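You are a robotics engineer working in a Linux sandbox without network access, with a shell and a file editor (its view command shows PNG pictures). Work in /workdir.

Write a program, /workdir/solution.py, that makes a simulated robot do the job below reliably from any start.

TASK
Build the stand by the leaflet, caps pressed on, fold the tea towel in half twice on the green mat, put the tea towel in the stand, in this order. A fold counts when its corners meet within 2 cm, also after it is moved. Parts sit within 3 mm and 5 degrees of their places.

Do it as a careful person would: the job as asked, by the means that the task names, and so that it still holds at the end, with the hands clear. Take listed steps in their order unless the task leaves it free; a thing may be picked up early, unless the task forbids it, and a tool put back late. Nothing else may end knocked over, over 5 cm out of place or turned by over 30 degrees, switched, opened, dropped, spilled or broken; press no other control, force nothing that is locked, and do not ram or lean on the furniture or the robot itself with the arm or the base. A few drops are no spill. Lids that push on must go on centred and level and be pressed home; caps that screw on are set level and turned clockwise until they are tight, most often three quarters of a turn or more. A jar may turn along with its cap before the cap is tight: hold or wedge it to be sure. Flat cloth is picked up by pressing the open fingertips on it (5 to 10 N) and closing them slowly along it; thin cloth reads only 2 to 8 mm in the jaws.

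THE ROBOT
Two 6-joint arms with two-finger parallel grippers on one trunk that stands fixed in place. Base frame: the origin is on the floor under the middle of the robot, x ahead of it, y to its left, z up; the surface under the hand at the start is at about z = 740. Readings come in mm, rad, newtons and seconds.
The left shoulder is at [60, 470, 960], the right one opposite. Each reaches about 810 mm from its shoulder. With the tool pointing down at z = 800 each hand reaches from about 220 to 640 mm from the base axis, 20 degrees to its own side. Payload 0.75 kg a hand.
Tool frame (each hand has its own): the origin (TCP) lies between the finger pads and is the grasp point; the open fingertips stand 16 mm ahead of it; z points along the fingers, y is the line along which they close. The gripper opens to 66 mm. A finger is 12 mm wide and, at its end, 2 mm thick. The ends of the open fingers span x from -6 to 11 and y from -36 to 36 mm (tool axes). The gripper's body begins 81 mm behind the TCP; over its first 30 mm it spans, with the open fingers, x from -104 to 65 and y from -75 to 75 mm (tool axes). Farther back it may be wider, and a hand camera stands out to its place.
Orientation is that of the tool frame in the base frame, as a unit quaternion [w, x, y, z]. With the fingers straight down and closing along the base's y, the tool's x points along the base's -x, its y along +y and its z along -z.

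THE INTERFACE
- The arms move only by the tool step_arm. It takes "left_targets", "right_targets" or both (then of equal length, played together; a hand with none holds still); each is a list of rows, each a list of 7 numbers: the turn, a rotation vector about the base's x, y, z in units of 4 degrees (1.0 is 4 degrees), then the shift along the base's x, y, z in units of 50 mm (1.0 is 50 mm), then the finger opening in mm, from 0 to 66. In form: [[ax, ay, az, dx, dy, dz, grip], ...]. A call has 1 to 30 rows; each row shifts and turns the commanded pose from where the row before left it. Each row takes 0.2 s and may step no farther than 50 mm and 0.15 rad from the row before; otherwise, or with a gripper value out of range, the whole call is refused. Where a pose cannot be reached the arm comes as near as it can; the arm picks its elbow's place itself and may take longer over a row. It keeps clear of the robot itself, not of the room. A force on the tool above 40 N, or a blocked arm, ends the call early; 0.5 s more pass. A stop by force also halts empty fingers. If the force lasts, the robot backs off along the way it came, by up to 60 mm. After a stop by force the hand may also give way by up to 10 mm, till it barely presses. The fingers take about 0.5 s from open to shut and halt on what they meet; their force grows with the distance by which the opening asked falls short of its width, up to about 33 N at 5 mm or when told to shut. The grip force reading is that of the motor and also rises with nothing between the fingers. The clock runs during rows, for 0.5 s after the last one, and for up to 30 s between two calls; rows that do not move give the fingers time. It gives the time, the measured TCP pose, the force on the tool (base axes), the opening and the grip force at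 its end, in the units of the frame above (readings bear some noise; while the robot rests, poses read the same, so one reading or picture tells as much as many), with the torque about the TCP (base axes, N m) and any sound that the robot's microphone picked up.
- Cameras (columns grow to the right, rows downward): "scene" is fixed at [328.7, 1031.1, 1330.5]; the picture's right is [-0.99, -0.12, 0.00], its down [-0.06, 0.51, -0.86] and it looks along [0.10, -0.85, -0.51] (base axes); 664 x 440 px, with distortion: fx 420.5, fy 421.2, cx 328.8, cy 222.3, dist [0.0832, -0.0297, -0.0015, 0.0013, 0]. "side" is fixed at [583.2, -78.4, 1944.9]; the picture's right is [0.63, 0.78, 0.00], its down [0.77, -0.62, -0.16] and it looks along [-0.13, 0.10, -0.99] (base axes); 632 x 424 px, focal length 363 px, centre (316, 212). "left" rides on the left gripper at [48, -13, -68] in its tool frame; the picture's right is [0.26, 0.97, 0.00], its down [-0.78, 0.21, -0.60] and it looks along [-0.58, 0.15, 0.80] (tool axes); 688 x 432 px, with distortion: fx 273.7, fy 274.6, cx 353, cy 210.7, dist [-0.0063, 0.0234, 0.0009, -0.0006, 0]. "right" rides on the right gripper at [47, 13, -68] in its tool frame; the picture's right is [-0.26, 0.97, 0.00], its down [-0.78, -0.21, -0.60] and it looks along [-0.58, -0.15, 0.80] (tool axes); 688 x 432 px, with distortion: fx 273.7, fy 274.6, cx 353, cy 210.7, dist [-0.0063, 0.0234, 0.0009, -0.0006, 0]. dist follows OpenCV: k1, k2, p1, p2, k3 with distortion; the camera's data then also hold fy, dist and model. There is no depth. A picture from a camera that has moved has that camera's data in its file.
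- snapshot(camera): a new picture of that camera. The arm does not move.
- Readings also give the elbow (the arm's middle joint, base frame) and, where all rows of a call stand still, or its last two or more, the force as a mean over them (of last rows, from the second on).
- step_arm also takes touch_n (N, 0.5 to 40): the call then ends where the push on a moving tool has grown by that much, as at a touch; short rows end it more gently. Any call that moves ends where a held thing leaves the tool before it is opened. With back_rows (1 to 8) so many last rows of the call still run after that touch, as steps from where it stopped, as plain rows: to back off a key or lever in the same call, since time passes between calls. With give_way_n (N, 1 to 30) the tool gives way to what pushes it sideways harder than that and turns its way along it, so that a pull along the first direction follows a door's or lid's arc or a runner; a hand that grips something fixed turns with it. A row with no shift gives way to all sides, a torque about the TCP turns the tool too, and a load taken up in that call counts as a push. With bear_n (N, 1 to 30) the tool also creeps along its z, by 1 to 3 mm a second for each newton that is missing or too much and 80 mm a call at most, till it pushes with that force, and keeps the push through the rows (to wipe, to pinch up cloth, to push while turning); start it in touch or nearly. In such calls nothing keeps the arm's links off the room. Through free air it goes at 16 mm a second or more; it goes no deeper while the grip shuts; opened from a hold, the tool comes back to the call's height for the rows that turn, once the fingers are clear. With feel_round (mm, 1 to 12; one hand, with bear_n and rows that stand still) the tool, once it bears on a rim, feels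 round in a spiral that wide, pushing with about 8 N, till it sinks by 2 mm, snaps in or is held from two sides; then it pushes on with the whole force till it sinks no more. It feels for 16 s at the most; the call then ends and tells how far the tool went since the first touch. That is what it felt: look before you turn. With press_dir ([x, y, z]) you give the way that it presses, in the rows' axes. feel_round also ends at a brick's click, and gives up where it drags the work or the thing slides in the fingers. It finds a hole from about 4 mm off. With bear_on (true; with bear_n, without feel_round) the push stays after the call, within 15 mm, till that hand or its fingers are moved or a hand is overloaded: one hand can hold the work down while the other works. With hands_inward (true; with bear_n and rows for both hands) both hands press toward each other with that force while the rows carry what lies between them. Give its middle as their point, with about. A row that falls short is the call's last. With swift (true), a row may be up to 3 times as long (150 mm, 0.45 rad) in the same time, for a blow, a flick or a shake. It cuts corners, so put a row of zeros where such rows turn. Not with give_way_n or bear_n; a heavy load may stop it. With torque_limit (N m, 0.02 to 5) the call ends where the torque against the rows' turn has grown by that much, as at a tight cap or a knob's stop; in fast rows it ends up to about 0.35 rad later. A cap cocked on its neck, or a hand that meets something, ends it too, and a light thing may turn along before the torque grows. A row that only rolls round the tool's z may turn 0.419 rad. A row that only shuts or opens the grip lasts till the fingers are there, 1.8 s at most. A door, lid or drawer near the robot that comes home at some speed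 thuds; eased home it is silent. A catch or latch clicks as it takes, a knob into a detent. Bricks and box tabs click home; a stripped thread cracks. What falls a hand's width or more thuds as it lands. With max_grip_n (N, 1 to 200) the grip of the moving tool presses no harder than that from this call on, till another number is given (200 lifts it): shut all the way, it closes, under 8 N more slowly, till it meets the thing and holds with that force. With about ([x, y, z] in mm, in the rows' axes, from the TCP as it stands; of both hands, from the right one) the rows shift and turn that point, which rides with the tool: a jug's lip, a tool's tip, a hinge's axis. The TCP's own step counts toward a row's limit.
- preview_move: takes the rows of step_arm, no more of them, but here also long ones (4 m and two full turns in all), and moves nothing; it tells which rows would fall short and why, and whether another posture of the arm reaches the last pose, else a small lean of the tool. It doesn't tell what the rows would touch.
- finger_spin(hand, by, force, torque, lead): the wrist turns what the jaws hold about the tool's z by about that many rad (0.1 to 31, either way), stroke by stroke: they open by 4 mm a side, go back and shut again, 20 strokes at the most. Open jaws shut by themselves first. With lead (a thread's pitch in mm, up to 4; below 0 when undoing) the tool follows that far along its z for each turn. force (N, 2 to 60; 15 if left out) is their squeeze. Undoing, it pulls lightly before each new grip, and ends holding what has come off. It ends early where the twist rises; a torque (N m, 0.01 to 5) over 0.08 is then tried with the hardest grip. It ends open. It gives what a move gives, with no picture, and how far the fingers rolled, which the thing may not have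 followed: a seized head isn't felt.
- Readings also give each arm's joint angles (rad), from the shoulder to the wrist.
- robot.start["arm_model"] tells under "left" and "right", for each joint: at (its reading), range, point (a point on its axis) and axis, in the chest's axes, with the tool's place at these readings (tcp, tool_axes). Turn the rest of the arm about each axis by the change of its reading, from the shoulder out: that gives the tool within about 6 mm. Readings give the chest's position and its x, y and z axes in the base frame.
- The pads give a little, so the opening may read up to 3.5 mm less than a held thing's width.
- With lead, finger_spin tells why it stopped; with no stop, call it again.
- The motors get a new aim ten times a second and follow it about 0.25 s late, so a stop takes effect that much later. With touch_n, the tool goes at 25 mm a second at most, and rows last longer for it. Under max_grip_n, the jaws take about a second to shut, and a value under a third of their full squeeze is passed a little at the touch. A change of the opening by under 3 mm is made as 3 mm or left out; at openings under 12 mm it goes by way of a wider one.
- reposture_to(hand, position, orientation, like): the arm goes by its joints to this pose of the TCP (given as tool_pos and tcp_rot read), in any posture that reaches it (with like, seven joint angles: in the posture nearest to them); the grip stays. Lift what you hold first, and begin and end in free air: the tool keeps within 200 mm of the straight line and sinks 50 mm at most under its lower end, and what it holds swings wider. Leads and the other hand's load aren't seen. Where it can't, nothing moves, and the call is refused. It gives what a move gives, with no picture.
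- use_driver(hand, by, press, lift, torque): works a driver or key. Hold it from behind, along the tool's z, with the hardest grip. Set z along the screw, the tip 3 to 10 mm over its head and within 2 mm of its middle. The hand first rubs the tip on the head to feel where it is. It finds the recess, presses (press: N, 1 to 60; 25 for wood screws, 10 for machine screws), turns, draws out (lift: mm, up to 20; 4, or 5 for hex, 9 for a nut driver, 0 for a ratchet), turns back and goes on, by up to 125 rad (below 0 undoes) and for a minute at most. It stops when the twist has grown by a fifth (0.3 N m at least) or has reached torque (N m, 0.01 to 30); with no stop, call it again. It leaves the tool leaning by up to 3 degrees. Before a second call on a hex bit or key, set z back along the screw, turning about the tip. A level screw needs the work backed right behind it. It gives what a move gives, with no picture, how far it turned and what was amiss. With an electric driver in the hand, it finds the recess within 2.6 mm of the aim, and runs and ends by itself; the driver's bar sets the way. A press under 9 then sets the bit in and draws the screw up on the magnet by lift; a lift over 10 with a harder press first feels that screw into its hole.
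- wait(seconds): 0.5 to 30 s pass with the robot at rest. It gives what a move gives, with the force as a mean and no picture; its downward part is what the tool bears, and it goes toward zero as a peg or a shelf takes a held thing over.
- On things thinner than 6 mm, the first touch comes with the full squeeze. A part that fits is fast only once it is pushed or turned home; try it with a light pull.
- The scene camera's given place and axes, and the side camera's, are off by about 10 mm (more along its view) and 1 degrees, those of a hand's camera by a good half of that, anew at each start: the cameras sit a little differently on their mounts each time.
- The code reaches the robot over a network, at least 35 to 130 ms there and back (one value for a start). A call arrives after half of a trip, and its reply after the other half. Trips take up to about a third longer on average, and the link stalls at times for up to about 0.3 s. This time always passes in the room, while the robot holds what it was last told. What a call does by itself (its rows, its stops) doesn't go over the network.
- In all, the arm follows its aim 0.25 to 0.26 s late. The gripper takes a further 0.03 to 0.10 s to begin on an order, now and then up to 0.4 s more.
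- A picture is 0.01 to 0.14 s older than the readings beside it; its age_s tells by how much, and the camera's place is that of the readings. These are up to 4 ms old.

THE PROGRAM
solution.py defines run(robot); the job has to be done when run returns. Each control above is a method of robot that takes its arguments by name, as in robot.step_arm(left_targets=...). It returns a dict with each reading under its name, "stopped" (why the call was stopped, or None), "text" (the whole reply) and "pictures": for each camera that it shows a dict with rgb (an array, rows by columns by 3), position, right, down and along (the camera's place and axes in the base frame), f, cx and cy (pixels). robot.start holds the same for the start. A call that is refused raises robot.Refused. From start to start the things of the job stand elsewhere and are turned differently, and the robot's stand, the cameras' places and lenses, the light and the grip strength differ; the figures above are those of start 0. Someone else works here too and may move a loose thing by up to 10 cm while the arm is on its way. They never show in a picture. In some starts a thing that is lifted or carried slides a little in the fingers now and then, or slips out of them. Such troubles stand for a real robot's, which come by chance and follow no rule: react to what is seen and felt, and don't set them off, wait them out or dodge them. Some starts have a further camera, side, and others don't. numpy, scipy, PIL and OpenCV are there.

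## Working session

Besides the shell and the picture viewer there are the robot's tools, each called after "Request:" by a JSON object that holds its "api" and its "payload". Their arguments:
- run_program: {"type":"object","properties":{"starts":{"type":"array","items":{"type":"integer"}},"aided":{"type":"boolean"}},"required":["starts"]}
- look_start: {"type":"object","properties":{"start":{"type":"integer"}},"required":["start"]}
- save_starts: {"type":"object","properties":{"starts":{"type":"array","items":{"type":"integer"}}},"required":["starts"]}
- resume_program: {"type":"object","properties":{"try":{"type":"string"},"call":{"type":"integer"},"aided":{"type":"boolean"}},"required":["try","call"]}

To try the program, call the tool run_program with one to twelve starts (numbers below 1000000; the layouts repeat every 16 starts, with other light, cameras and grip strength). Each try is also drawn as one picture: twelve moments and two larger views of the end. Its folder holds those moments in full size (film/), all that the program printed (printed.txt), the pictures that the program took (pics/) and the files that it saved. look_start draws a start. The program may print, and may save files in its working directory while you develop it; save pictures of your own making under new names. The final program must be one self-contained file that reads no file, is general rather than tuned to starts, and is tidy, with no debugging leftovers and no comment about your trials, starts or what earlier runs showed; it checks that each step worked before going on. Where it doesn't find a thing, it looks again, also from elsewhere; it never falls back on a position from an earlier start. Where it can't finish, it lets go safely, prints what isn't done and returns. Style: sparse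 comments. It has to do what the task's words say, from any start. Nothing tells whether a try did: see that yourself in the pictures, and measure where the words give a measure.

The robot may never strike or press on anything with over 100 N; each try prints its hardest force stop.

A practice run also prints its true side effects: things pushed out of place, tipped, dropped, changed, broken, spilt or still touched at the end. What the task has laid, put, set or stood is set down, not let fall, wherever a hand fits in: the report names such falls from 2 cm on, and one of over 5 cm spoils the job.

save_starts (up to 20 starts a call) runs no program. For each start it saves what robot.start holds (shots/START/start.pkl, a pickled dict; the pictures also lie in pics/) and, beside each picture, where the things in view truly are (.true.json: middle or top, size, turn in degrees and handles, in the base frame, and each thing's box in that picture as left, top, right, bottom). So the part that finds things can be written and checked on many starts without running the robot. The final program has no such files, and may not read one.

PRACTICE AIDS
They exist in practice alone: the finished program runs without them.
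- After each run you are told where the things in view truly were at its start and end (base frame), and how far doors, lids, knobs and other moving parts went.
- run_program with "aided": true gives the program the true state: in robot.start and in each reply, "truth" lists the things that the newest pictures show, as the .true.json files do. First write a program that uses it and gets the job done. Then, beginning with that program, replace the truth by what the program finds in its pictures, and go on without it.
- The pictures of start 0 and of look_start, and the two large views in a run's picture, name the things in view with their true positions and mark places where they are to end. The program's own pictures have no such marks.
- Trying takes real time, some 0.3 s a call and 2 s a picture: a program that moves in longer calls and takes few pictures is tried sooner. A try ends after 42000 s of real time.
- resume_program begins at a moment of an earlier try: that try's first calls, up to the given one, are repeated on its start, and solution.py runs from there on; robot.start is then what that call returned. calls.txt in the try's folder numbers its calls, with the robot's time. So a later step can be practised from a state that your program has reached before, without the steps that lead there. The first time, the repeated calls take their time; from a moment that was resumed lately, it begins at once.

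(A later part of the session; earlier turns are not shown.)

```bash
cd /workdir && cat src/e_find.py; cat dev/lib.py dev/devtools.py dev/e50.py dev/e51.py dev/lg.sh
```

```text
# ---------------------------------------------------------------- the parts and how they are found

SLAT_WIDTH, SLAT_HEIGHT, HOLE, HOLE_INSET = 18.0, 11.0, 4.85, 10.0
BASE, TRAY = TABLE + 12.0, TABLE + 9.0
DOWEL_X, DOWEL_Y, DOWEL, RED_TOP, WOOD_TOP = 130.0, 100.0, 3.95, 55.0, 67.0
CAP_HEIGHT, SIGN_TOP, SLATS_TOP = 19.0, 53.0, 44.0
MAT, TOWEL, STRIP, FOLDED = np.array([[170.0, 240.0], [140.0, 200.0], [70.0, 200.0], [70.0, 100.0]])
BAND = 35.5
HALF_TURN = frame(axes=rz(np.pi))


class Bar:
    """A kind of slat. Its frame lies in the middle of its underside, with x along it."""

    def __init__(self, name, colour, length, sign=()):
        self.name, self.colour, self.length = name, colour, length
        self.span = length - 2 * HOLE_INSET
        self.block = np.array([[-length / 2, -SLAT_WIDTH / 2, 0], [length / 2, SLAT_WIDTH / 2, SLAT_HEIGHT]])
        self.holes = np.array([[side * self.span / 2, 0, SLAT_HEIGHT] for side in (-1, 1)])
        self.shape = Shape([self.block, *sign], rings=[(*hole, HOLE) for hole in self.holes])


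LONG, SHORT = Bar('long slat', WOOD, 280.0), Bar('short slat', TEAL, 220.0)
BOARD = Bar('price board', DARK, 220.0, [[[-80, -3.8, SLAT_HEIGHT], [80, 3.8, SIGN_TOP]]])


def discs(*profile):
    return np.concatenate([ring(0, 0, z, radius, np.arange(28) * np.pi / 14)[0] for z, radius in profile])


# The cap's frame lies in its middle, with z toward its head; the stub's lies in the top of a red dowel.
CAP = [discs((-9.5, 11), (4, 11)), discs((4, 11), (6.5, 12), (8.5, 11.3), (9.5, 9.3))]
STUB = [discs((SLATS_TOP - RED_TOP, DOWEL), (-1, DOWEL), (0, DOWEL - 0.8))]


def stand_shape(screens=()):
    """The stand's frame lies in the middle of the base's top, with x toward the wooden dowels."""
    rods = [(x, y, 0, WOOD_TOP if x > 0 else RED_TOP, DOWEL) for x in (-DOWEL_X, DOWEL_X) for y in (-DOWEL_Y, DOWEL_Y)]
    return Shape([[[-143, -113, -12], [143, 113, 0]]], rods, screens=screens)


def share_of(colour, points, shots):
    """Which share of the points has that colour, going by the pictures that see them."""
    seen = np.array([shot.colour_at(points) for shot in shots])
    return (seen == colour).sum(0).sum(-1) / np.maximum((seen > 0).sum(0).sum(-1), 1)


def best_rectangle(chart, merits, half_x, half_y, band, step):
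    """The level pose (height zero) of the rectangle with the most merit just inside it and the least just outside.

    Also gives the share of its outline that the merits bear out.
    """
    reach = int((np.hypot(half_x, half_y) + band) / chart.cell)
    x, y = np.meshgrid(*[np.arange(-reach, reach + 1) * chart.cell] * 2)
    peaks = []
    for turn in rad(np.arange(-90, 90, step)):
        c, s = np.cos(turn), np.sin(turn)
        out = np.maximum(np.abs(c * x + s * y) - half_x, np.abs(c * y - s * x) - half_y)
        mask = (-np.clip(2 * out / chart.cell, -1, 1) * (np.abs(out) < band)).astype(np.float32)
        merit = cv2.filter2D(merits.astype(np.float32), -1, mask, borderType=cv2.BORDER_CONSTANT) / np.abs(mask).sum()
        peaks.append((merit.max(), turn, chart.place(np.unravel_index(merit.argmax(), merit.shape)[::-1])))
    share, turn, spot = max(peaks, key=lambda peak: peak[0])
    return frame(at_height(spot, 0), rz(turn)), share


def find_holes(shot, chart, z):
    """Dark spots in wood or teal: (colour, place)."""
    holes, turns = [], np.arange(8) * np.pi / 4
    green = lookup(shot.smooth[..., 1] * shot.clear, chart.pixels(shot, z))
    around = np.sort([np.roll(green, (6.8 / chart.cell * toward(turn)[:2]).round().astype(int), (1, 0))
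                      for turn in turns], axis=0)
    depth = cv2.GaussianBlur(green, (0, 0), 2.2 / chart.cell) / (around[1:4].mean(0) + 1)
    lowest = (depth == cv2.erode(depth, np.ones((11, 11)))) & (depth < 0.9) & (around[0] > 0)
    for spot in chart.place(np.argwhere(lowest)[:, ::-1]):
        rim = shot.colour_at(ring(*spot, z, 7.0, turns)[0])
        if shot.colour_at([[*spot, z]])[0] not in (UNSEEN, RED):
            holes += [(colour, at_height(spot, z)) for colour in (WOOD, TEAL) if (rim == colour).sum() >= 5]
    return holes


def slat_guesses(shot, bar, holes):
    """Poses in which the bar might lie, going by two of the holes, or by one and the edges that run from it."""
    eye, line = shot.camera[:3, 3], np.linspace(12, bar.span - 40, 30)[:, None]
    for first, second in itertools.combinations(holes, 2):
        scale = bar.span / norm(second - first)
        middle = eye + scale * ((first + second) / 2 - eye) - SLAT_HEIGHT * UP
        if -8 < middle[2] - TABLE < 35 and share_of(bar.colour, first + line * unit(second - first), [shot]) > 0.6:
            yield frame(middle, rz(bearing(second - first)))
    axes = np.array([rz(turn) for turn in rad(np.arange(0, 360, 0.5))])
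    for spot in holes:
        lanes = [spot + line * axes[:, None, :, 0] + side * axes[:, None, :, 1] for side in (-13, -5, 5, 13)]
        shades = [lookup(shot.smooth * shot.clear[..., None], shot.project(lane)) for lane in lanes]
        seen = np.min(shades, axis=(0, 3)) > 0
        steps = [np.minimum(norm(a - b, axis=2) / (norm(a + b, axis=2) + 1), 0.08) for a, b in (shades[:2], shades[2:])]
        filled = np.minimum(share_of(bar.colour, lanes[1], [shot]), share_of(bar.colour, lanes[2], [shot]))
        best = (filled + (seen * sum(steps)).sum(1) / (seen.sum(1) + 3)).argmax()
        for level in (TABLE, TRAY) if filled[best] > 0.7 else ():
            hole = eye + (spot - eye) * (level + SLAT_HEIGHT - eye[2]) / (spot[2] - eye[2])
            yield frame(hole + bar.span / 2 * axes[best, :, 0] - SLAT_HEIGHT * UP, axes[best])


def find_slats(shots, low, high):
    """The slats that lie flat in a region: (bar, pose, merit), best first. One end may be covered."""
    chart, found = Chart(low, high, 1.0), []
    every = {shot: find_holes(shot, chart, TRAY + 7) for shot in shots}
    marks = {shot: shot.project([spot for _, spot in holes]) for shot, holes in every.items() if holes}
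    for shot, holes in every.items():
        for bar in (LONG, SHORT):
            spine, spread = np.linspace(*bar.holes, 30), np.array([2, 2, 2, 0.1, 0.5, 1])
            for guess in slat_guesses(shot, bar, [spot for colour, spot in holes if colour == bar.colour]):
                pose, support = fit(bar.shape, guess, [shot], spread)
                if support > 0.5 and len(shots) > 1:
                    pose, support = fit(bar.shape, pose, shots, spread)
                colours = np.array([other.colour_at(apply(pose, spine)) for other in shots])
                if support > 0.5 and (colours == bar.colour).any(0).sum() > 10:
                    matched = sum(any(norm(pixels - other.project(hole), axis=1).min() < 4 for other, pixels in marks.items())
                                  for hole in apply(pose, bar.holes))
                    found.append((bar, pose, support * np.sqrt(np.mean(colours.any(0))) * (0.6 + 0.2 * matched)))
    slats = []
    for bar, pose, merit in sorted(found, key=lambda slat: -slat[2]):
        if not any(lies_along(bar, pose, other, 14 if merit > 0.7 else 24) for _, other, _ in slats):
            slats.append((bar, pose, merit))
    return slats


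def lies_along(bar, pose, other, within):
    ends = apply(inverse(other) @ pose, bar.holes)
    return abs(ends[:, 1].mean()) < within and abs(ends[:, 0].mean()) < bar.span / 2 and np.ptp(ends[:, 1]) < 50


def find_board(shot, near):
    """The price board standing within reach of a pose, and its merit. Its lettering faces its own y."""
    grey = shot.smooth.max(2)
    dark = (grey < 0.42 * np.percentile(grey[shot.clear > 0], 90)) & (shot.colours == DARK)
    merits = (2.0 * cv2.morphologyEx(dark.astype(np.uint8), cv2.MORPH_CLOSE, np.ones((9, 9))) - 1) * shot.clear
    chart = Chart(near[:2, 3] - 250, near[:2, 3] + 250, 2.0)
    level = raised(best_rectangle(chart, lookup(merits, chart.pixels(shot, near[2, 3] + 15)), 108, 14, 14, 1.0)[0], near[2, 3])
    options = []
    for across in range(-15, 16, 3):
        pose = search(BOARD.shape, level @ frame([0, across, 0]), [shot], np.array([6, 1.5, 0, 0, 0, 1.5]), 1500)
        options.append(fit(BOARD.shape, pose, [shot], np.array([2, 2, 2, 0.1, 0.3, 1])))
    pose, support = max(options, key=lambda option: (merits * shot.cover(BOARD.shape.corners, option[0])).sum())
    side = np.sign(apply(inverse(pose), shot.camera[:3, 3])[1])
    face = apply(pose, [[x, 3.8 * side, z] for x in range(-70, 70, 2) for z in range(22, 44, 2)])
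    shades = lookup(grey, shot.project(face))
    lettered = np.mean(shades > 1.6 * np.percentile(shades, 25)) > 0.06
    say('   board', pose[:3, 3], support, float(np.mean(shades > 1.6 * np.percentile(shades, 25))))  #dev
    filled = merits[shot.cover(BOARD.shape.corners, pose) > 0].mean()
    return pose if lettered == (side > 0) else pose @ HALF_TURN, support * (filled > 0.6)


def squared(held):
    """The pose in the hand that the pads give a bar: midway between them and parallel to them."""
    along, across = unit(held[:3, 0] * [1, 0, 1]), np.sign(held[1, 1]) * np.array([0, 1, 0])
    return frame(held[:3, 3] * [1, 0, 1], np.c_[along, across, np.cross(along, across)])


def pivoted(held, angle):
    pads = np.array([1.0, 0.0, 11.0])
    return frame(pads, ry(angle)) @ shifted(held, -pads)


def pivot_by_edges(shot, bar, held):
    fits = [fit(Shape([bar.block]), shot.tool @ pivoted(held, rad(angle)), [shot], np.array([0.01, 0.3, 0.01, 0.01, 5, 0.3]))
            for angle in (-6, -3, 0, 3, 6)]
    return turn_of(inverse(shot.tool) @ max(fits, key=lambda option: option[1])[0] @ inverse(held))[1]


def pivot_by_hole(shot, bar, held, near):
    angles = near + rad(np.arange(-3.5, 3.5, 0.04))
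    lanes = [[-np.sign(held[0, 0]) * (bar.span / 2 + x), np.sign(held[1, 1]) * y, SLAT_HEIGHT]
             for x in range(-9, 10) for y in (-7, -4, -3, -2, -1, 0, 1)]
    pixels = shot.project([apply(shot.tool @ pivoted(held, angle), lanes) for angle in angles])
    colours = lookup(shot.smooth * shot.arm.tint, pixels).reshape(len(angles), 19, -1, 3)
    hole = colours[:, 6:13].mean(1)
    rim = np.minimum(np.minimum(colours[:, :4].mean(1), colours[:, 15:].mean(1)), hole[:, :1])
    # A finger, which has no colour, may hide a part of the hole.
    depth = (np.maximum(rim - hole, 0)[..., 1] * (np.ptp(rim, axis=2) > 20)).mean(1) / colours[..., 1].max()
    return angles[depth.argmax()] if depth.max() > 0.04 else np.nan


def pivot_in_hand(before, shot, bar, held):
    """How far a held slat has turned between the pads since the picture before, and by how much that may be off."""
    if bar is BOARD:
        return 0.0, np.inf
    rough = pivot_by_edges(shot, bar, held) - pivot_by_edges(before, bar, held)
    fine = pivot_by_hole(shot, bar, held, rough) - pivot_by_hole(before, bar, held, 0)
    say('      pivot', float(deg(rough)), float(deg(fine)))  #dev
    return (rough, rad(1.8)) if np.isnan(fine) else (fine, rad(0.5))


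def find_stand(shots, mat, level, low, high):
    """The rough pose of the stand, built up to level, and whether its red dowels are where that puts them."""
    chart = Chart(low, high, 3.0)
    colours = chart.colours(shots, BASE + level / 2)
    merits = 1.0 * np.isin(colours, (PALE, TEAL)) - np.isin(colours, (WOOD, GREEN, RED))
    merits = np.where(on_mat(chart, mat, 25), -1, merits)
    pose = raised(best_rectangle(chart, merits, 143, 91 if level else 113, 20, 2.0)[0], BASE)
    shape = stand_shape([[[-139, -109, 0], [139, 109, level]]] if level else ())
    pose = search(shape, pose, shots, np.array([10, 14, 0, 0, 0, 3]), 20000)
    pose, _ = fit(shape, pose, shots, np.array([3, 3, 2, 0.2, 0.2, 1]))
    shafts = [[-DOWEL_X, y, z] for y in (-DOWEL_Y, DOWEL_Y) for z in np.arange(level + 3, RED_TOP, 3)]
    pose = max((pose, pose @ HALF_TURN), key=lambda option: share_of(RED, apply(option, shafts), shots))
    return pose, share_of(RED, apply(pose, shafts), shots)


def solid_red(red, scale):
    """The parts of a red mask, at scale pixels to the mm, that are as broad as a cap; printed lines are not."""
    _, labels, stats, _ = cv2.connectedComponentsWithStats((~red).astype(np.uint8), connectivity=4)
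    filled = (red | (stats[labels, cv2.CC_STAT_AREA] < 80 * scale ** 2)).astype(np.uint8)
    size = int(8 * scale) * 2 + 1
    core = cv2.morphologyEx(filled, cv2.MORPH_OPEN, cv2.getStructuringElement(cv2.MORPH_ELLIPSE, (size, size)))
    return filled & cv2.dilate(core, np.ones((int(scale) * 2 + 1,) * 2))


def find_caps(shots, low, high):
    """Rough places of the red blobs of a cap's size."""
    level, chart, caps = TRAY + 8, Chart(low, high, 1.0), []
    for shot in shots:
        colours = lookup(shot.colours, chart.pixels(shot, level), cv2.INTER_NEAREST)
        _, _, stats, middles = cv2.connectedComponentsWithStats(solid_red(colours == RED, 1.0))
        for area, spot in zip(stats[1:, cv2.CC_STAT_AREA], chart.place(middles[1:])):
            if area < 1400:
                caps.append((norm(spot - shot.camera[:2, 3]), at_height(spot, level)))
    kept = []
    for _, spot in sorted(caps, key=lambda cap: cap[0]):
        if all(norm(spot - other) > 22 for other in kept):
            kept.append(spot)
    return kept


def red_near(shot, centre, reach):
    return (shot.colours == RED) & (shot.cover([discs((-reach, reach), (reach, reach))], frame(centre)) > 0)


def match(solids, pose, shots, blobs, steps):
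    """Moves pose along x, y, z and about z until its outlines best cover the blobs; returns it and the overlap."""
    def overlap(pose):
        masks = [shot.cover(solids, pose) & shot.clear for shot in shots]
        both = sum(cv2.countNonZero(mask & blob) for mask, blob in zip(masks, blobs))
        return both / max(sum(map(cv2.countNonZero, masks + blobs)) - both, 1)

    blobs, best = [blob.astype(np.uint8) for blob in blobs], -1.0
    moves = [move for move in np.r_[np.diag(steps), -np.diag(steps)] if move.any()]
    for share in (1, 0.5, 0.25, 0.1, 0.05):
        for _ in range(12):
            options = [frame(pose[:3, 3] + share * move[:3], rz(rad(share * move[3])) @ pose[:3, :3]) for move in moves]
            score, option = max(((overlap(option), option) for option in [pose] + options), key=lambda pair: pair[0])
            if score <= best:
                break
            best, pose = score, option
    return pose, best


def cap_pose(shots, spot):
    """The pose of the cap at spot, upright, on its side or on its head, and how well it fits."""
    blobs = [solid_red(red_near(shot, spot, 26), shot.lens[0, 0] / norm(spot - shot.camera[:3, 3])) for shot in shots]
    pose, overlap = match(CAP, frame(spot), shots, blobs, [3, 3, 3, 0])
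    options = [match(CAP, frame(pose[:3, 3], axes), shots, blobs, [1, 1, 1, turn])
               for axes, turn in [(rx(np.pi), 0)] + [(rz(rad(turn)) @ ry(rad(86)), 15) for turn in range(0, 360, 60)]]
    other = max(options, key=lambda option: option[1])
    say('   cap', pose[:3, 3], overlap, np.array([option[1] for option in options]))  #dev
    return other if other[1] > overlap + 0.015 else (pose, overlap)


def find_mat(shots):
    chart = Chart((200, -520), (780, 460), 4.0)
    colours = chart.colours(shots, TABLE)
    return raised(best_rectangle(chart, 1.0 * (colours == GREEN) - (colours == WOOD), *MAT, 20, 2.0)[0], CLOTH)


def on_mat(chart, mat, inset):
    return (np.abs(apply(inverse(mat), np.stack([chart.x, chart.y, 0 * chart.x], -1))[..., :2]) < MAT - inset).all(-1)


def find_towel_in(stand, shots):
    """The folded towel on the stand's floor, which is greyer than it, and how well it fits."""
    chart, merits = Chart(stand[:2, 3] - 210, stand[:2, 3] + 210, 2.0), 0
    for shot in shots:
        red, _, blue = np.moveaxis(cv2.GaussianBlur(shot.smooth, (0, 0), 1) * shot.arm.tint, -1, 0)
        cloth = (shot.colours == RED) | (shot.colours == PALE) & (red > 1.115 * blue)
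        merits += lookup((2.0 * cloth - 1) * shot.clear, chart.pixels(shot, BASE + 6))
    pose, share = best_rectangle(chart, np.clip(merits, -1, 1), *FOLDED, 20, 2.0)
    return raised(pose if pose[:3, 0] @ stand[:3, 1] > 0 else pose @ HALF_TURN, BASE + 1), share


class ClothView:
    """Tells cloth from what it lies on in some pictures. Poses of cloth are level."""

    def __init__(self, shots, mat):
        self.shots, self.mat = shots, mat

    def merits(self, chart):
        colours = chart.colours(self.shots, CLOTH)
        cloth = np.isin(colours, (PALE, RED)) | on_mat(chart, self.mat, 6) & np.isin(colours, (WOOD, DARK))
        return np.select([cloth, colours == UNSEEN], [1, 0], -1).astype(np.float32)

    def whole(self, half):
        """The rectangle of cloth with these half sizes, x pointing away from the robot, and how well it fits."""
        chart = Chart((150, -480), (780, 460), 3.0)
        pose, share = best_rectangle(chart, self.merits(chart), *half, 24, 2.0)
        return raised(pose, CLOTH), share

    def corner(self, guess, side, legs, reach, turns=12):
        """The corner near guess, where the edge that x points out of meets the one on the given side, and how clear it is.

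        legs are the lengths of the two edges to go by.
        """
        size = max(legs) + 1.5 * reach + 10
        chart, peaks = Chart(guess[:2, 3] - size, guess[:2, 3] + size, 1.0), []
        merits = self.merits(chart)
        x, y = np.meshgrid(*[np.arange(-leg - reach - 6, reach + 7) for leg in legs[::-1]], indexing='ij')
        spots, near = np.stack([x + 0.5, side * (y + 0.5), 0 * x], -1), np.maximum(np.abs(x), np.abs(y)) <= reach
        for turn in rad(np.arange(-turns, turns + 1, 1.5)):
            pose = guess @ frame(axes=rz(turn))
            seen = lookup(merits, chart.cells(apply(pose, spots - [0.5, side * 0.5, 0])), cv2.INTER_NEAREST)
            shares = []
            for axis, leg in enumerate(legs):
                steps = np.mean([(np.roll(seen, k, axis) > 0) & (np.roll(seen, -1 - k, axis) < 0) for k in range(5)], axis=0)
                total = np.cumsum(steps, 1 - axis)
                shares.append((total - np.roll(total, leg, 1 - axis)) / leg)
            merit = np.sqrt(np.maximum(shares[0] * shares[1], 0)) * near
            peaks.append((merit.max(), pose @ frame(spots.reshape(-1, 3)[merit.argmax()])))
        share, pose = max(peaks, key=lambda peak: peak[0])
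        return pose, share

    def covered(self, corner, side):
        """For what length each edge of a corner, first the one that x points out of, borders on neither mat nor table."""
        chart, along = Chart(corner[:2, 3] - 100, corner[:2, 3] + 100, 1.0), np.arange(-80.0, 12)
        edges = [[[12, side * y, 0] for y in along], [[x, side * 12, 0] for x in along]]
        colours = lookup(chart.colours(self.shots, CLOTH), chart.cells(apply(corner, edges)), cv2.INTER_NEAREST)
        return np.isin(colours, (DARK, PALE)).sum(1)

    def shortfall(self, corner):
        """Where along the y of a corner the pile ends, and how far its top layer, told by the red band, stops short of that."""
        along, found = np.arange(-95.0, 30), []
        for inset in (14, 24, 34):
            spots = apply(corner, np.stack(np.broadcast_arrays(np.arange(-3.0, 4)[:, None] - inset, along, 3.0), -1))
            colours = self.shots[0].colour_at(spots)
            cloth = np.flatnonzero(np.isin(colours, (PALE, RED, WOOD)).mean(0) > 0.5)
            band = np.flatnonzero(np.convolve((colours == RED).mean(0), np.ones(8), 'valid') > 6.8)
            if len(cloth) and len(band):
                end = along[cloth[np.argmax(np.r_[np.diff(cloth), 99] > 8)]]
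                found.append((end, end - along[band[0]] - BAND))
        return max(found, key=lambda pair: pair[1]) if found else (0, np.inf)
import sys,glob,types,pickle,numpy as np,cv2
sol=types.ModuleType('sol'); sys.modules['sol']=sol
exec(compile(''.join(open(f).read() for f in sorted(glob.glob('/workdir/src/*.py'))),'/workdir/dev/_all.py','exec'),sol.__dict__)
open('/workdir/dev/_all.py','w').write(''.join(open(f).read() for f in sorted(glob.glob('/workdir/src/*.py'))))
from sol import *
np.set_printoptions(precision=2,suppress=True,linewidth=200)
def start(s): return pickle.load(open(f'/workdir/shots/{s%16}/start.pkl','rb'))
def rundir(r): return glob.glob(f'/workdir/runs/{r}')[0] if '/' not in r else r
def records(r,kind=None):
    out=[]
    with open(rundir(r)+'/log.pkl','rb') as f:
        while True:
            try: e=pickle.load(f)
            except Exception: break
            if kind is None or e[0]==kind:
                un=lambda x: x if x.ndim==3 else cv2.imdecode(x,1)[...,::-1].copy()
                if e[0]=='shot': e[4]['rgb']=un(e[4]['rgb'])
                if e[0]=='peek': e=e[:3]+(un(e[3]),)
                out.append(e)
    return out
_S0=None
_T={}
def tints(r):
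    if r not in _T:
        S=shots(r,'cal',False); _T[r]={}
        for h in ('left','right'):
            Q=[s for s in S if s.arm.name==h]
            if Q:
                for s in Q: s.arm=Q[0].arm
                balance(Q[0].arm,Q,np.array([430,0,741.])); _T[r][h]=Q[0].arm.tint
    return _T[r]
PAL=np.array([[0,0,0],[70,70,70],[255,0,0],[0,200,220],[0,130,0],[220,160,60],[255,255,255]],np.uint8)
def shots(r,tag=None,tint=True):
    global _S0
    _S0=_S0 or start(0); out=[]
    E=records(r,'shot'); last={e[3]:e[5] for e in E}
    for _,n,t,h,pic,err,mount,op,truth in E:
        if not err.any(): err=last[h]
        if tag is not None and not t.startswith(tag): continue
        a=Arm(h,_S0); a.errors=err; a.mount=mount; a.opening=op
        a.tint=[e for e in E if e[3]==h][-1][4]['tint'] if 'tint' in pic else tints(r).get(h,a.tint) if tint else a.tint
        s=Shot(pic,a); s.tag=t; s.n=n; s.truth=truth; out.append(s)
    return out
def grid(ims,fn='/workdir/view/a.png',cols=2,scale=1,labels=None):
    ims=[np.ascontiguousarray(i if i.ndim==3 else np.dstack([i]*3)) for i in ims]
    if scale!=1: ims=[cv2.resize(i,None,fx=scale,fy=scale,interpolation=cv2.INTER_AREA if scale<1 else cv2.INTER_CUBIC) for i in ims]
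    H=max(i.shape[0] for i in ims);W=max(i.shape[1] for i in ims)
    out=np.zeros((H*((len(ims)+cols-1)//cols),W*min(cols,len(ims)),3),np.uint8)
    for k,i in enumerate(ims):
        y,x=k//cols*H,k%cols*W; out[y:y+i.shape[0],x:x+i.shape[1]]=i
        if labels: cv2.putText(out,str(labels[k]),(x+3,y+14),0,0.5,(255,255,0),1)
    cv2.imwrite(fn,out[:,:,::-1])
def dots(im,uv,c=(0,255,0),r=1):
    for u in np.reshape(uv,(-1,2)):
        if np.abs(u).max()<3000: cv2.circle(im,(int(round(u[0]*16)),int(round(u[1]*16))),int(r*16),c,-1,cv2.LINE_AA,4)
def truth_things(s):
    import json
    seen={}
    for f in glob.glob(f'/workdir/shots/{s%16}/pics/*.true.json'):
        for t in json.load(open(f))['things']: seen[(t['name'],tuple(t.get('centre',t.get('top'))))]=t
    return list(seen.values())
def overlay(s,things):
    im=s.rgb.copy()
    for t in things:
        if 'centre' not in t or 'yaw' not in t: continue
        T=frame(t['centre'],rz(rad(t['yaw'])))
        if 'slat' in t['name'] and 'board' not in t['name']:
            L=t['size'][0]/2; dots(im,s.project(apply(T,[[a*L,b*9,5.5] for a in(-1,1) for b in (-1,1)]+[[L-10,0,5.5],[10-L,0,5.5]])),(255,0,255))
        if t['name']=='stand':
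            dots(im,s.project(apply(T,[[a*113,b*143,-27.5] for a in(-1,1) for b in (-1,1)]+[[a*100,b*130,z] for a in(-1,1) for b in (-1,1) for z in (-27.5,39.5)])),(0,0,255))
        if t['name']=='dowel cap': dots(im,s.project(apply(T,[[0,0,9.5]])),(0,255,0))
    return im
def peeks(r,cam='scene',box=None): 
    E=[e for e in records(r,'peek') if e[2]==cam]
    return [e[3] if box is None else e[3][box[1]:box[3],box[0]:box[2]] for e in E],[e[1] for e in E]
def draw_fit(im,shape,pose,s):
    c,m,p=edge_profiles(shape,pose,s,4)
    if not len(c): return im
    o,w=edge_offsets(c,0.8); good=(np.abs(o)<1)&(w>0.4); k=im.shape[1]/s.rgb.shape[1]
    uv=(s.project(apply(pose,p))+0.5)*k-0.5
    dots(im,uv[good],(0,255,0),0.8); dots(im,uv[~good],(255,0,255),0.8); return im
def xyy(p): return np.r_[p[:3,3],deg(bearing(p[:3,0]))]
def watch(rig, arm, target, heading, distance, tilt):
    rig.travel(arm, view_pose(arm, target, heading, distance, 10, tilt), opening=66)
    rig.watcher = arm.name

def peek(rig, tag, cams=('scene',)):
    cams = ([rig.watcher] if getattr(rig, 'watcher', None) else []) + list(cams)
    for c in cams:
        r = rig.robot.snapshot(camera=c); rig.calls += 1
        keep('peek', tag, c, packed(r['pictures'][c]['rgb']))
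    rig.truth = r.get('truth')
    for t in rig.truth or []:
        if t['name'] == 'tea towel':
            c = np.array(t['own_corners'])
            f = lambda v: str(np.round(v).astype(int).tolist()).replace(' ', '')
            say('PEEK', rig.calls, tag, f(c), 'gaps', f(c[3] - c[0]), f(c[2] - c[1]), *(['second', f(c[0] - c[1]), f(c[3] - c[2]), 'worst', round(max(norm(a - b) for a in c for b in c))] if norm(c[0] - c[1]) < 100 else []))
            return np.array(t['own_corners'])

def run_number():
    import os
    return int(os.path.basename(os.getcwd()).split('_')[0])

def start_number():
    import os
    return int(os.path.basename(os.getcwd()).split('start')[1].split('_')[0])

def checkpoint(job, tag):
    state = {k: v for k, v in vars(job).items() if k not in ('robot', 'reply', 'left', 'right', 'arms', 'built', 'slats', 'truth')}
    state.update(built=len(job.built), left=vars(job.left), right=vars(job.right))
    pickle.dump(state, open(f'state_{job.calls}.pkl', 'wb')); say('CHECKPOINT', tag, job.calls, 't', job.clock)

def restored(cls, robot, run, call):
    class R:
        start = pickle.load(open(f'/workdir/shots/{start_number() % 16}/start.pkl', 'rb'))
    job = cls(R); job.robot = robot
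    state = pickle.load(open(f'/workdir/runs/{run:03d}_start{start_number()}/state_{call}.pkl', 'rb'))
    for arm in job.arms: vars(arm).update(state.pop(arm.name))
    vars(job).update(state); job.built = LEAFLET[:job.built]
    return job
def run(robot):
    try:
        job = Job(robot)
        job.work(job.steps())
        say('END', job.calls, job.clock)
    except Exception:
        say(traceback.format_exc())
VARIANTS = {}
def run(robot):
    try:
        P.update(VARIANTS.get(start_number() // 16, {}))
        job = Job(robot)
        job.prepare(); job.make_room(); peek(job, 'room')
        job.fold_lengthwise(); checkpoint(job, 'fold1')
        job.fold_across(); checkpoint(job, 'fold2')
    except Exception:
        say(traceback.format_exc())
#!/bin/bash
pat=$1; shift
for r in "$@"; do for d in /workdir/runs/${r}*; do echo "== $(basename $d)"; grep -E "$pat|Error|Trouble|STOP" $d/log.txt | cut -c1-200; done; done
```

```bash
cd /workdir/dev && for s in 149 159; do echo == $s; grep -nE "BUILT|STAND|SEAT|PECK|TROUBLE|check " ../runs/122_start$s/log.txt | head -12 | cut -c1-220; done; echo; grep -h "BUILT" ../runs/122_*/log.txt | awk '{print $2, $3}' | sort -n | awk '{a[$1]=a[$1]" "substr($2,1,4)} END{for(k in a) print k, a[k]}' | sort -n; cat t68.py; cat ../src/c_shot.py | sed -n 1,130p
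```

```text
== 149
60:STAND [ 499.26 -482.12  752.66] -6.39 0.7899236 moved [ 0.28 -0.31  0.33] [0.06 0.03 0.1 ]
77:   shot 164 right check t 268.8 [ 394.58 -410.78  908.46]
78:   check 0.8573401 [ 0.95 -0.04 -0.03]
86:PECK long slat 0 [-0.89 -3.44] -2.49 [-0.85 -0.76 -0.85 -0.44] [-2.16  0.43 -2.18 -1.84] [-1.3  1.   0.4]
89:PECK long slat 0 [-3.68 -7.61] -2.07 [-0.85 -0.76 -0.85 -0.44] [-2.31  0.29 -2.33 -1.62] [-1.5 -0.3  0.8]
90:SEAT [-0.09  0.36] [ 1.7 -1.4  2.7] [-1.05 -0.73  0.14]
93:STAND [ 498.74 -482.14  753.22] -6.41 0.7950012 moved [-1.47 -0.03  0.59] [-0.03  0.11  0.06]
94:BUILT 1 0.05 call 184
95:TROUBLE 184 a long slat is not in its place | add
119:   shot 242 right check t 410.5 [ 395.03 -410.01  908.44]
120:   check 0.67433035 [ 0.97 -0.85 -0.01]
128:STAND [ 498.82 -482.45  753.37] -6.45 0.7223658 moved [-0.86  0.55  0.17] [-0.06  0.11  0.09]
== 159
60:STAND [ 499.24 -366.93  753.34] -22.58 0.6822491 moved [-0.01 -0.68  1.41] [0.02 0.04 0.19]
76:   shot 164 right check t 269.5 [ 419.84 -268.78  909.95]
77:   check 0.8293315 [ 0.1   0.3  -0.05]
87:PECK long slat 0 [ 4.05 -6.19] -0.27 [-0.35  0.25 -0.35  0.39] [ 0.42  1.97  0.42 -0.17] [1.7 0.3 0.6]
90:PECK long slat 0 [ -6.34 -16.33] -0.57 [-0.35  0.25 -0.35  0.39] [-1.21  0.63 -1.22  0.01] [-0.2 -0.8  0.8]
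91:SEAT [-0.79 -1.28] [-1.4 -0.6  6.6] [-0.04  0.44 -1.03]
94:STAND [ 499.31 -367.93  753.49] -22.4 0.7060664 moved [ 0.35 -1.2   0.21] [-0.02  0.03  0.25]
95:BUILT 1 0.23 call 186
96:TROUBLE 186 a long slat is not in its place | add
122:   shot 246 right check t 418.3 [ 420.54 -270.18  909.95]
123:   check 0.6625139 [ 0.34  0.01 -0.01]
135:STAND [ 499.   -367.67  753.2 ] -22.57 0.70016 moved [-0.72  0.12 -0.28] [-0.04  0.02 -0.16]

1  0.05 0.23 0.36 0.61 0.9 1.0 1.0 1.0 1.0 1.0 1.0
2  1.0 1.0 1.0 1.0 1.0 1.0 1.0 1.0 1.0
3  1.0 1.0 1.0 1.0 1.0 1.0 1.0 1.0 1.0
4  1.0 1.0 1.0 1.0 1.0 1.0 1.0 1.0 1.0
5  1.0 1.0 1.0 1.0 1.0 1.0 1.0 1.0 1.0
6  0.75 1.0 1.0 1.0 1.0 1.0 1.0 1.0 1.0
7  1.0 1.0 1.0 1.0 1.0 1.0 1.0 1.0 1.0
8  1.0 1.0 1.0 1.0 1.0 1.0 1.0 1.0
9  0.68 0.69 0.74 0.75 0.82 0.88 0.88 0.89
from lib import *
import os
ims=[];lab=[]
for a in sys.argv[1:]:
    r,tag,k=a.split(':')
    S=[s for s in shots(r,tag,tint=False) if s.tag==tag]
    for i in k.split(','):
        ims.append(S[int(i)].rgb); lab.append(f'{r} {tag} {i}')
grid(ims,cols=int(os.environ.get('COLS',2)),labels=lab,scale=float(os.environ.get('S',0.8)))


# ---------------------------------------------------------------- pictures

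UNSEEN, DARK, RED, TEAL, GREEN, WOOD, PALE = range(7)
CREAM = np.array([1.04, 1.0, 0.89])
FINGER = (np.array([[8.5, 0, 16.5], [8.5, 2.5, 16.5], [-6.5, 0, 16], [-34, 8, -46], [-30, 10, -80],
                    [20, 24, -36], [16, 11, -21], [10, 60, -70]]),
          np.array([[17, 18, -29], [17, 45, -33], [14, 75, -44], [20, 10, -62], [10, 60, -70]]))


class Shot:
    """A picture of a hand camera, with the camera's calibrated pose."""

    def __init__(self, picture, arm):
        self.arm, self.opening = arm, arm.opening
        self.rgb = np.ascontiguousarray(picture['rgb'])
        self.lens = np.array([[picture['f'], 0, picture['cx']], [0, picture.get('fy', picture['f']), picture['cy']], [0, 0, 1]])
        self.dist = np.array(picture.get('dist', np.zeros(5)), float)
        self.read = arm.ik(camera_pose(picture) @ inverse(arm.mount))
        self.locate()
        self.smooth = cv2.GaussianBlur(self.rgb.astype(np.float32), (0, 0), 0.6)
        self.clear = self.beside_fingers()

    def locate(self):
        self.camera = self.arm.true_camera(self.read)
        self.tool = self.arm.fk(self.read + self.arm.offsets(self.read))

    def beside_fingers(self):
        mask = np.ones(self.rgb.shape[:2], np.uint8)
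        for hull, side in itertools.product(FINGER, (-1, 1)):
            local = apply(inverse(self.camera) @ self.tool, (hull + [0, self.opening / 2, 0]) * [1, side, 1])
            pixels = local[:, :2] / np.maximum(local[:, 2:], 2) * np.diag(self.lens)[:2] + self.lens[:2, 2]
            cv2.fillConvexPoly(mask, cv2.convexHull(pixels.round().astype(np.int32)), 0)
        return cv2.erode(mask, np.ones((5, 5)), borderValue=0)

    def cover(self, solids, pose):
        """The pixels that convex solids, each given by points on it, cover at pose."""
        mask = np.zeros_like(self.clear)
        for points in solids:
            points = apply(pose, points)
            ahead = points[(points - self.camera[:3, 3]) @ self.camera[:3, 2] > 10]
            if len(ahead):
                cv2.fillConvexPoly(mask, cv2.convexHull((8 * self.project(ahead)).round().astype(np.int32)), 1, shift=3)
        return mask

    def without(self, solids, pose):
        """The same picture with the pixels of those solids left out."""
        other = copy.copy(self)
        other.clear = self.clear & (1 - cv2.dilate(self.cover(solids, pose), np.ones((15, 15))))
        other.__dict__.pop('colours', None)
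        return other

    def colours(self):
        """The colour class of each pixel."""
        red, green, blue = np.moveaxis(self.smooth * self.arm.tint + 1, -1, 0)
        bright = green > 0.5 * np.percentile(green[self.clear > 0], 95)
        warm, glare = np.log(red / blue), self.smooth[..., :2].min(2) > 235
        classes = np.select(
            [(red > 1.7 * green) & (red > 45), (red < 0.68 * green) & (blue > 0.87 * green) & (green > 30),
             (red < 0.72 * green) & (green > 30), (warm > 0.24) & (red > green) & (red > 60), bright & (red > 0.92 * green) | glare],
            [RED, TEAL, GREEN, WOOD, PALE], DARK)
        return classes.astype(np.uint8) * self.clear

    def colour_at(self, points):
        return lookup(self.colours, self.project(points), cv2.INTER_NEAREST)

    def project(self, points):
        """Pixels of points in the base frame; far outside the picture for points beside or behind it."""
        local = (np.asarray(points, float) - self.camera[:3, 3]) @ self.camera[:3, :3]
        depth = np.maximum(local[..., 2], 1e-3)
        x, y = np.clip(local[..., 0] / depth, -3, 3), np.clip(local[..., 1] / depth, -3, 3)
        k1, k2, p1, p2, k3 = self.dist
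        r2 = np.minimum(x * x + y * y, 3.0)
        radial = 1 + r2 * (k1 + r2 * (k2 + r2 * k3))
        u = x * radial + 2 * p1 * x * y + p2 * (r2 + 2 * x * x)
        v = y * radial + p1 * (r2 + 2 * y * y) + 2 * p2 * x * y
        pixels = np.stack([u * self.lens[0, 0] + self.lens[0, 2], v * self.lens[1, 1] + self.lens[1, 2]], -1)
        return np.where(local[..., 2:] > 1, pixels, -1e4)

    def rays(self, pixels):
        flat = cv2.undistortPoints(np.asarray(pixels, float).reshape(-1, 1, 2), self.lens, self.dist)[:, 0]
        return np.c_[flat, np.ones(len(flat))] @ self.camera[:3, :3].T

    def on_plane(self, pixels, z):
        rays = self.rays(pixels)
        return self.camera[:3, 3] + rays * ((z - self.camera[2, 3]) / np.minimum(rays[:, 2:], -1e-3))


def lookup(image, pixels, smooth=cv2.INTER_LINEAR):
    """Values of an image at pixels of any shape; zero outside it."""
    grid = np.asarray(pixels, np.float32)
    flat = grid if grid.ndim == 3 else grid.reshape(-1, 1, 2)
    return cv2.remap(image, flat, None, smooth).reshape(grid.shape[:-1] + image.shape[2:])


class Chart:
    """A level grid of points, for seeing pictures as from straight above."""

    def __init__(self, low, high, cell):
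        self.low, self.cell = np.array(low[:2], float), cell
        self.x, self.y = np.meshgrid(np.arange(low[0], high[0], cell), np.arange(low[1], high[1], cell))

    def pixels(self, shot, z):
        return shot.project(np.stack([self.x, self.y, np.full_like(self.x, z)], -1))

    def colours(self, shots, z):
        """Colour classes at height z, each from the picture that sees the spot best."""
        classes, best = np.zeros(self.x.shape, np.uint8), np.full(self.x.shape, np.inf)
        for shot in shots:
            x, y, height = shot.camera[:3, 3] - z * UP
            seen = lookup(shot.colours, self.pixels(shot, z), cv2.INTER_NEAREST)
            cost = np.where(seen > 0, ((self.x - x) ** 2 + (self.y - y) ** 2 + height ** 2) / height, np.inf)
            classes, best = np.where(cost < best, seen, classes), np.minimum(cost, best)
        return classes

    def place(self, cells):
        return self.low + self.cell * np.asarray(cells, float)

    def cells(self, points):
        return (np.asarray(points, float)[..., :2] - self.low) / self.cell


# ---------------------------------------------------------------- self-calibration

CLOTH = TABLE + 1.0
ERROR_SPREAD = np.array([2, 1, 1, 4, 3, 3, 5, 5, 5, 0.5, 0.5, 0.5, 0.03, 0.05, 0.3, 0.3])
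```

```bash
cd /workdir/dev && cat > t70.py <<'E'
from lib import *
import os
# args RUN:call,call ; shows picture + classes
ims=[];lab=[]
for a in sys.argv[1:]:
    r,k=a.split(':')
    S={s.n:s for s in shots(r,None,tint=False)}
    for i in k.split(','):
        s=S[min(S,key=lambda n:abs(n-int(i)))]
        ims.append(s.rgb); lab.append(f'{r} {s.n} {s.tag}')
        if os.environ.get('C','1')=='1': ims.append(PAL[s.colours]); lab.append('')
grid(ims,cols=int(os.environ.get('COLS',2)),labels=lab,scale=float(os.environ.get('S',0.8)))
E
grep -E "shot" ../runs/122_start149/log.txt | sed -n 26,36p | cut -c1-80; S=0.7 python3 t70.py 122_start149:182,184 122_start159:184,186
```

```text
   shot 59 right towel t 97.4 [ 569.82 -283.65 1001.56]
   shot 63 left towel t 104.8 [ 307.4    49.02 1005.43]
   shot 65 left towel t 106.8 [ 431.14   75.45 1001.58]
   shot 67 left towel t 108.9 [525.98 103.99 988.36]
   shot 70 right towel t 115.0 [ 304.56 -273.33 1004.47]
   shot 72 right towel t 117.1 [ 456.08 -274.73 1003.74]
   shot 74 right towel t 119.1 [ 569.72 -284.14 1002.08]
   shot 86 left towel t 149.3 [ 306.73   49.02 1005.37]
   shot 88 left towel t 151.4 [ 431.02   76.04 1001.5 ]
   shot 90 left towel t 153.2 [526.08 103.59 988.19]
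   shot 94 right towel t 160.1 [ 304.87 -273.73 1004.36]
```

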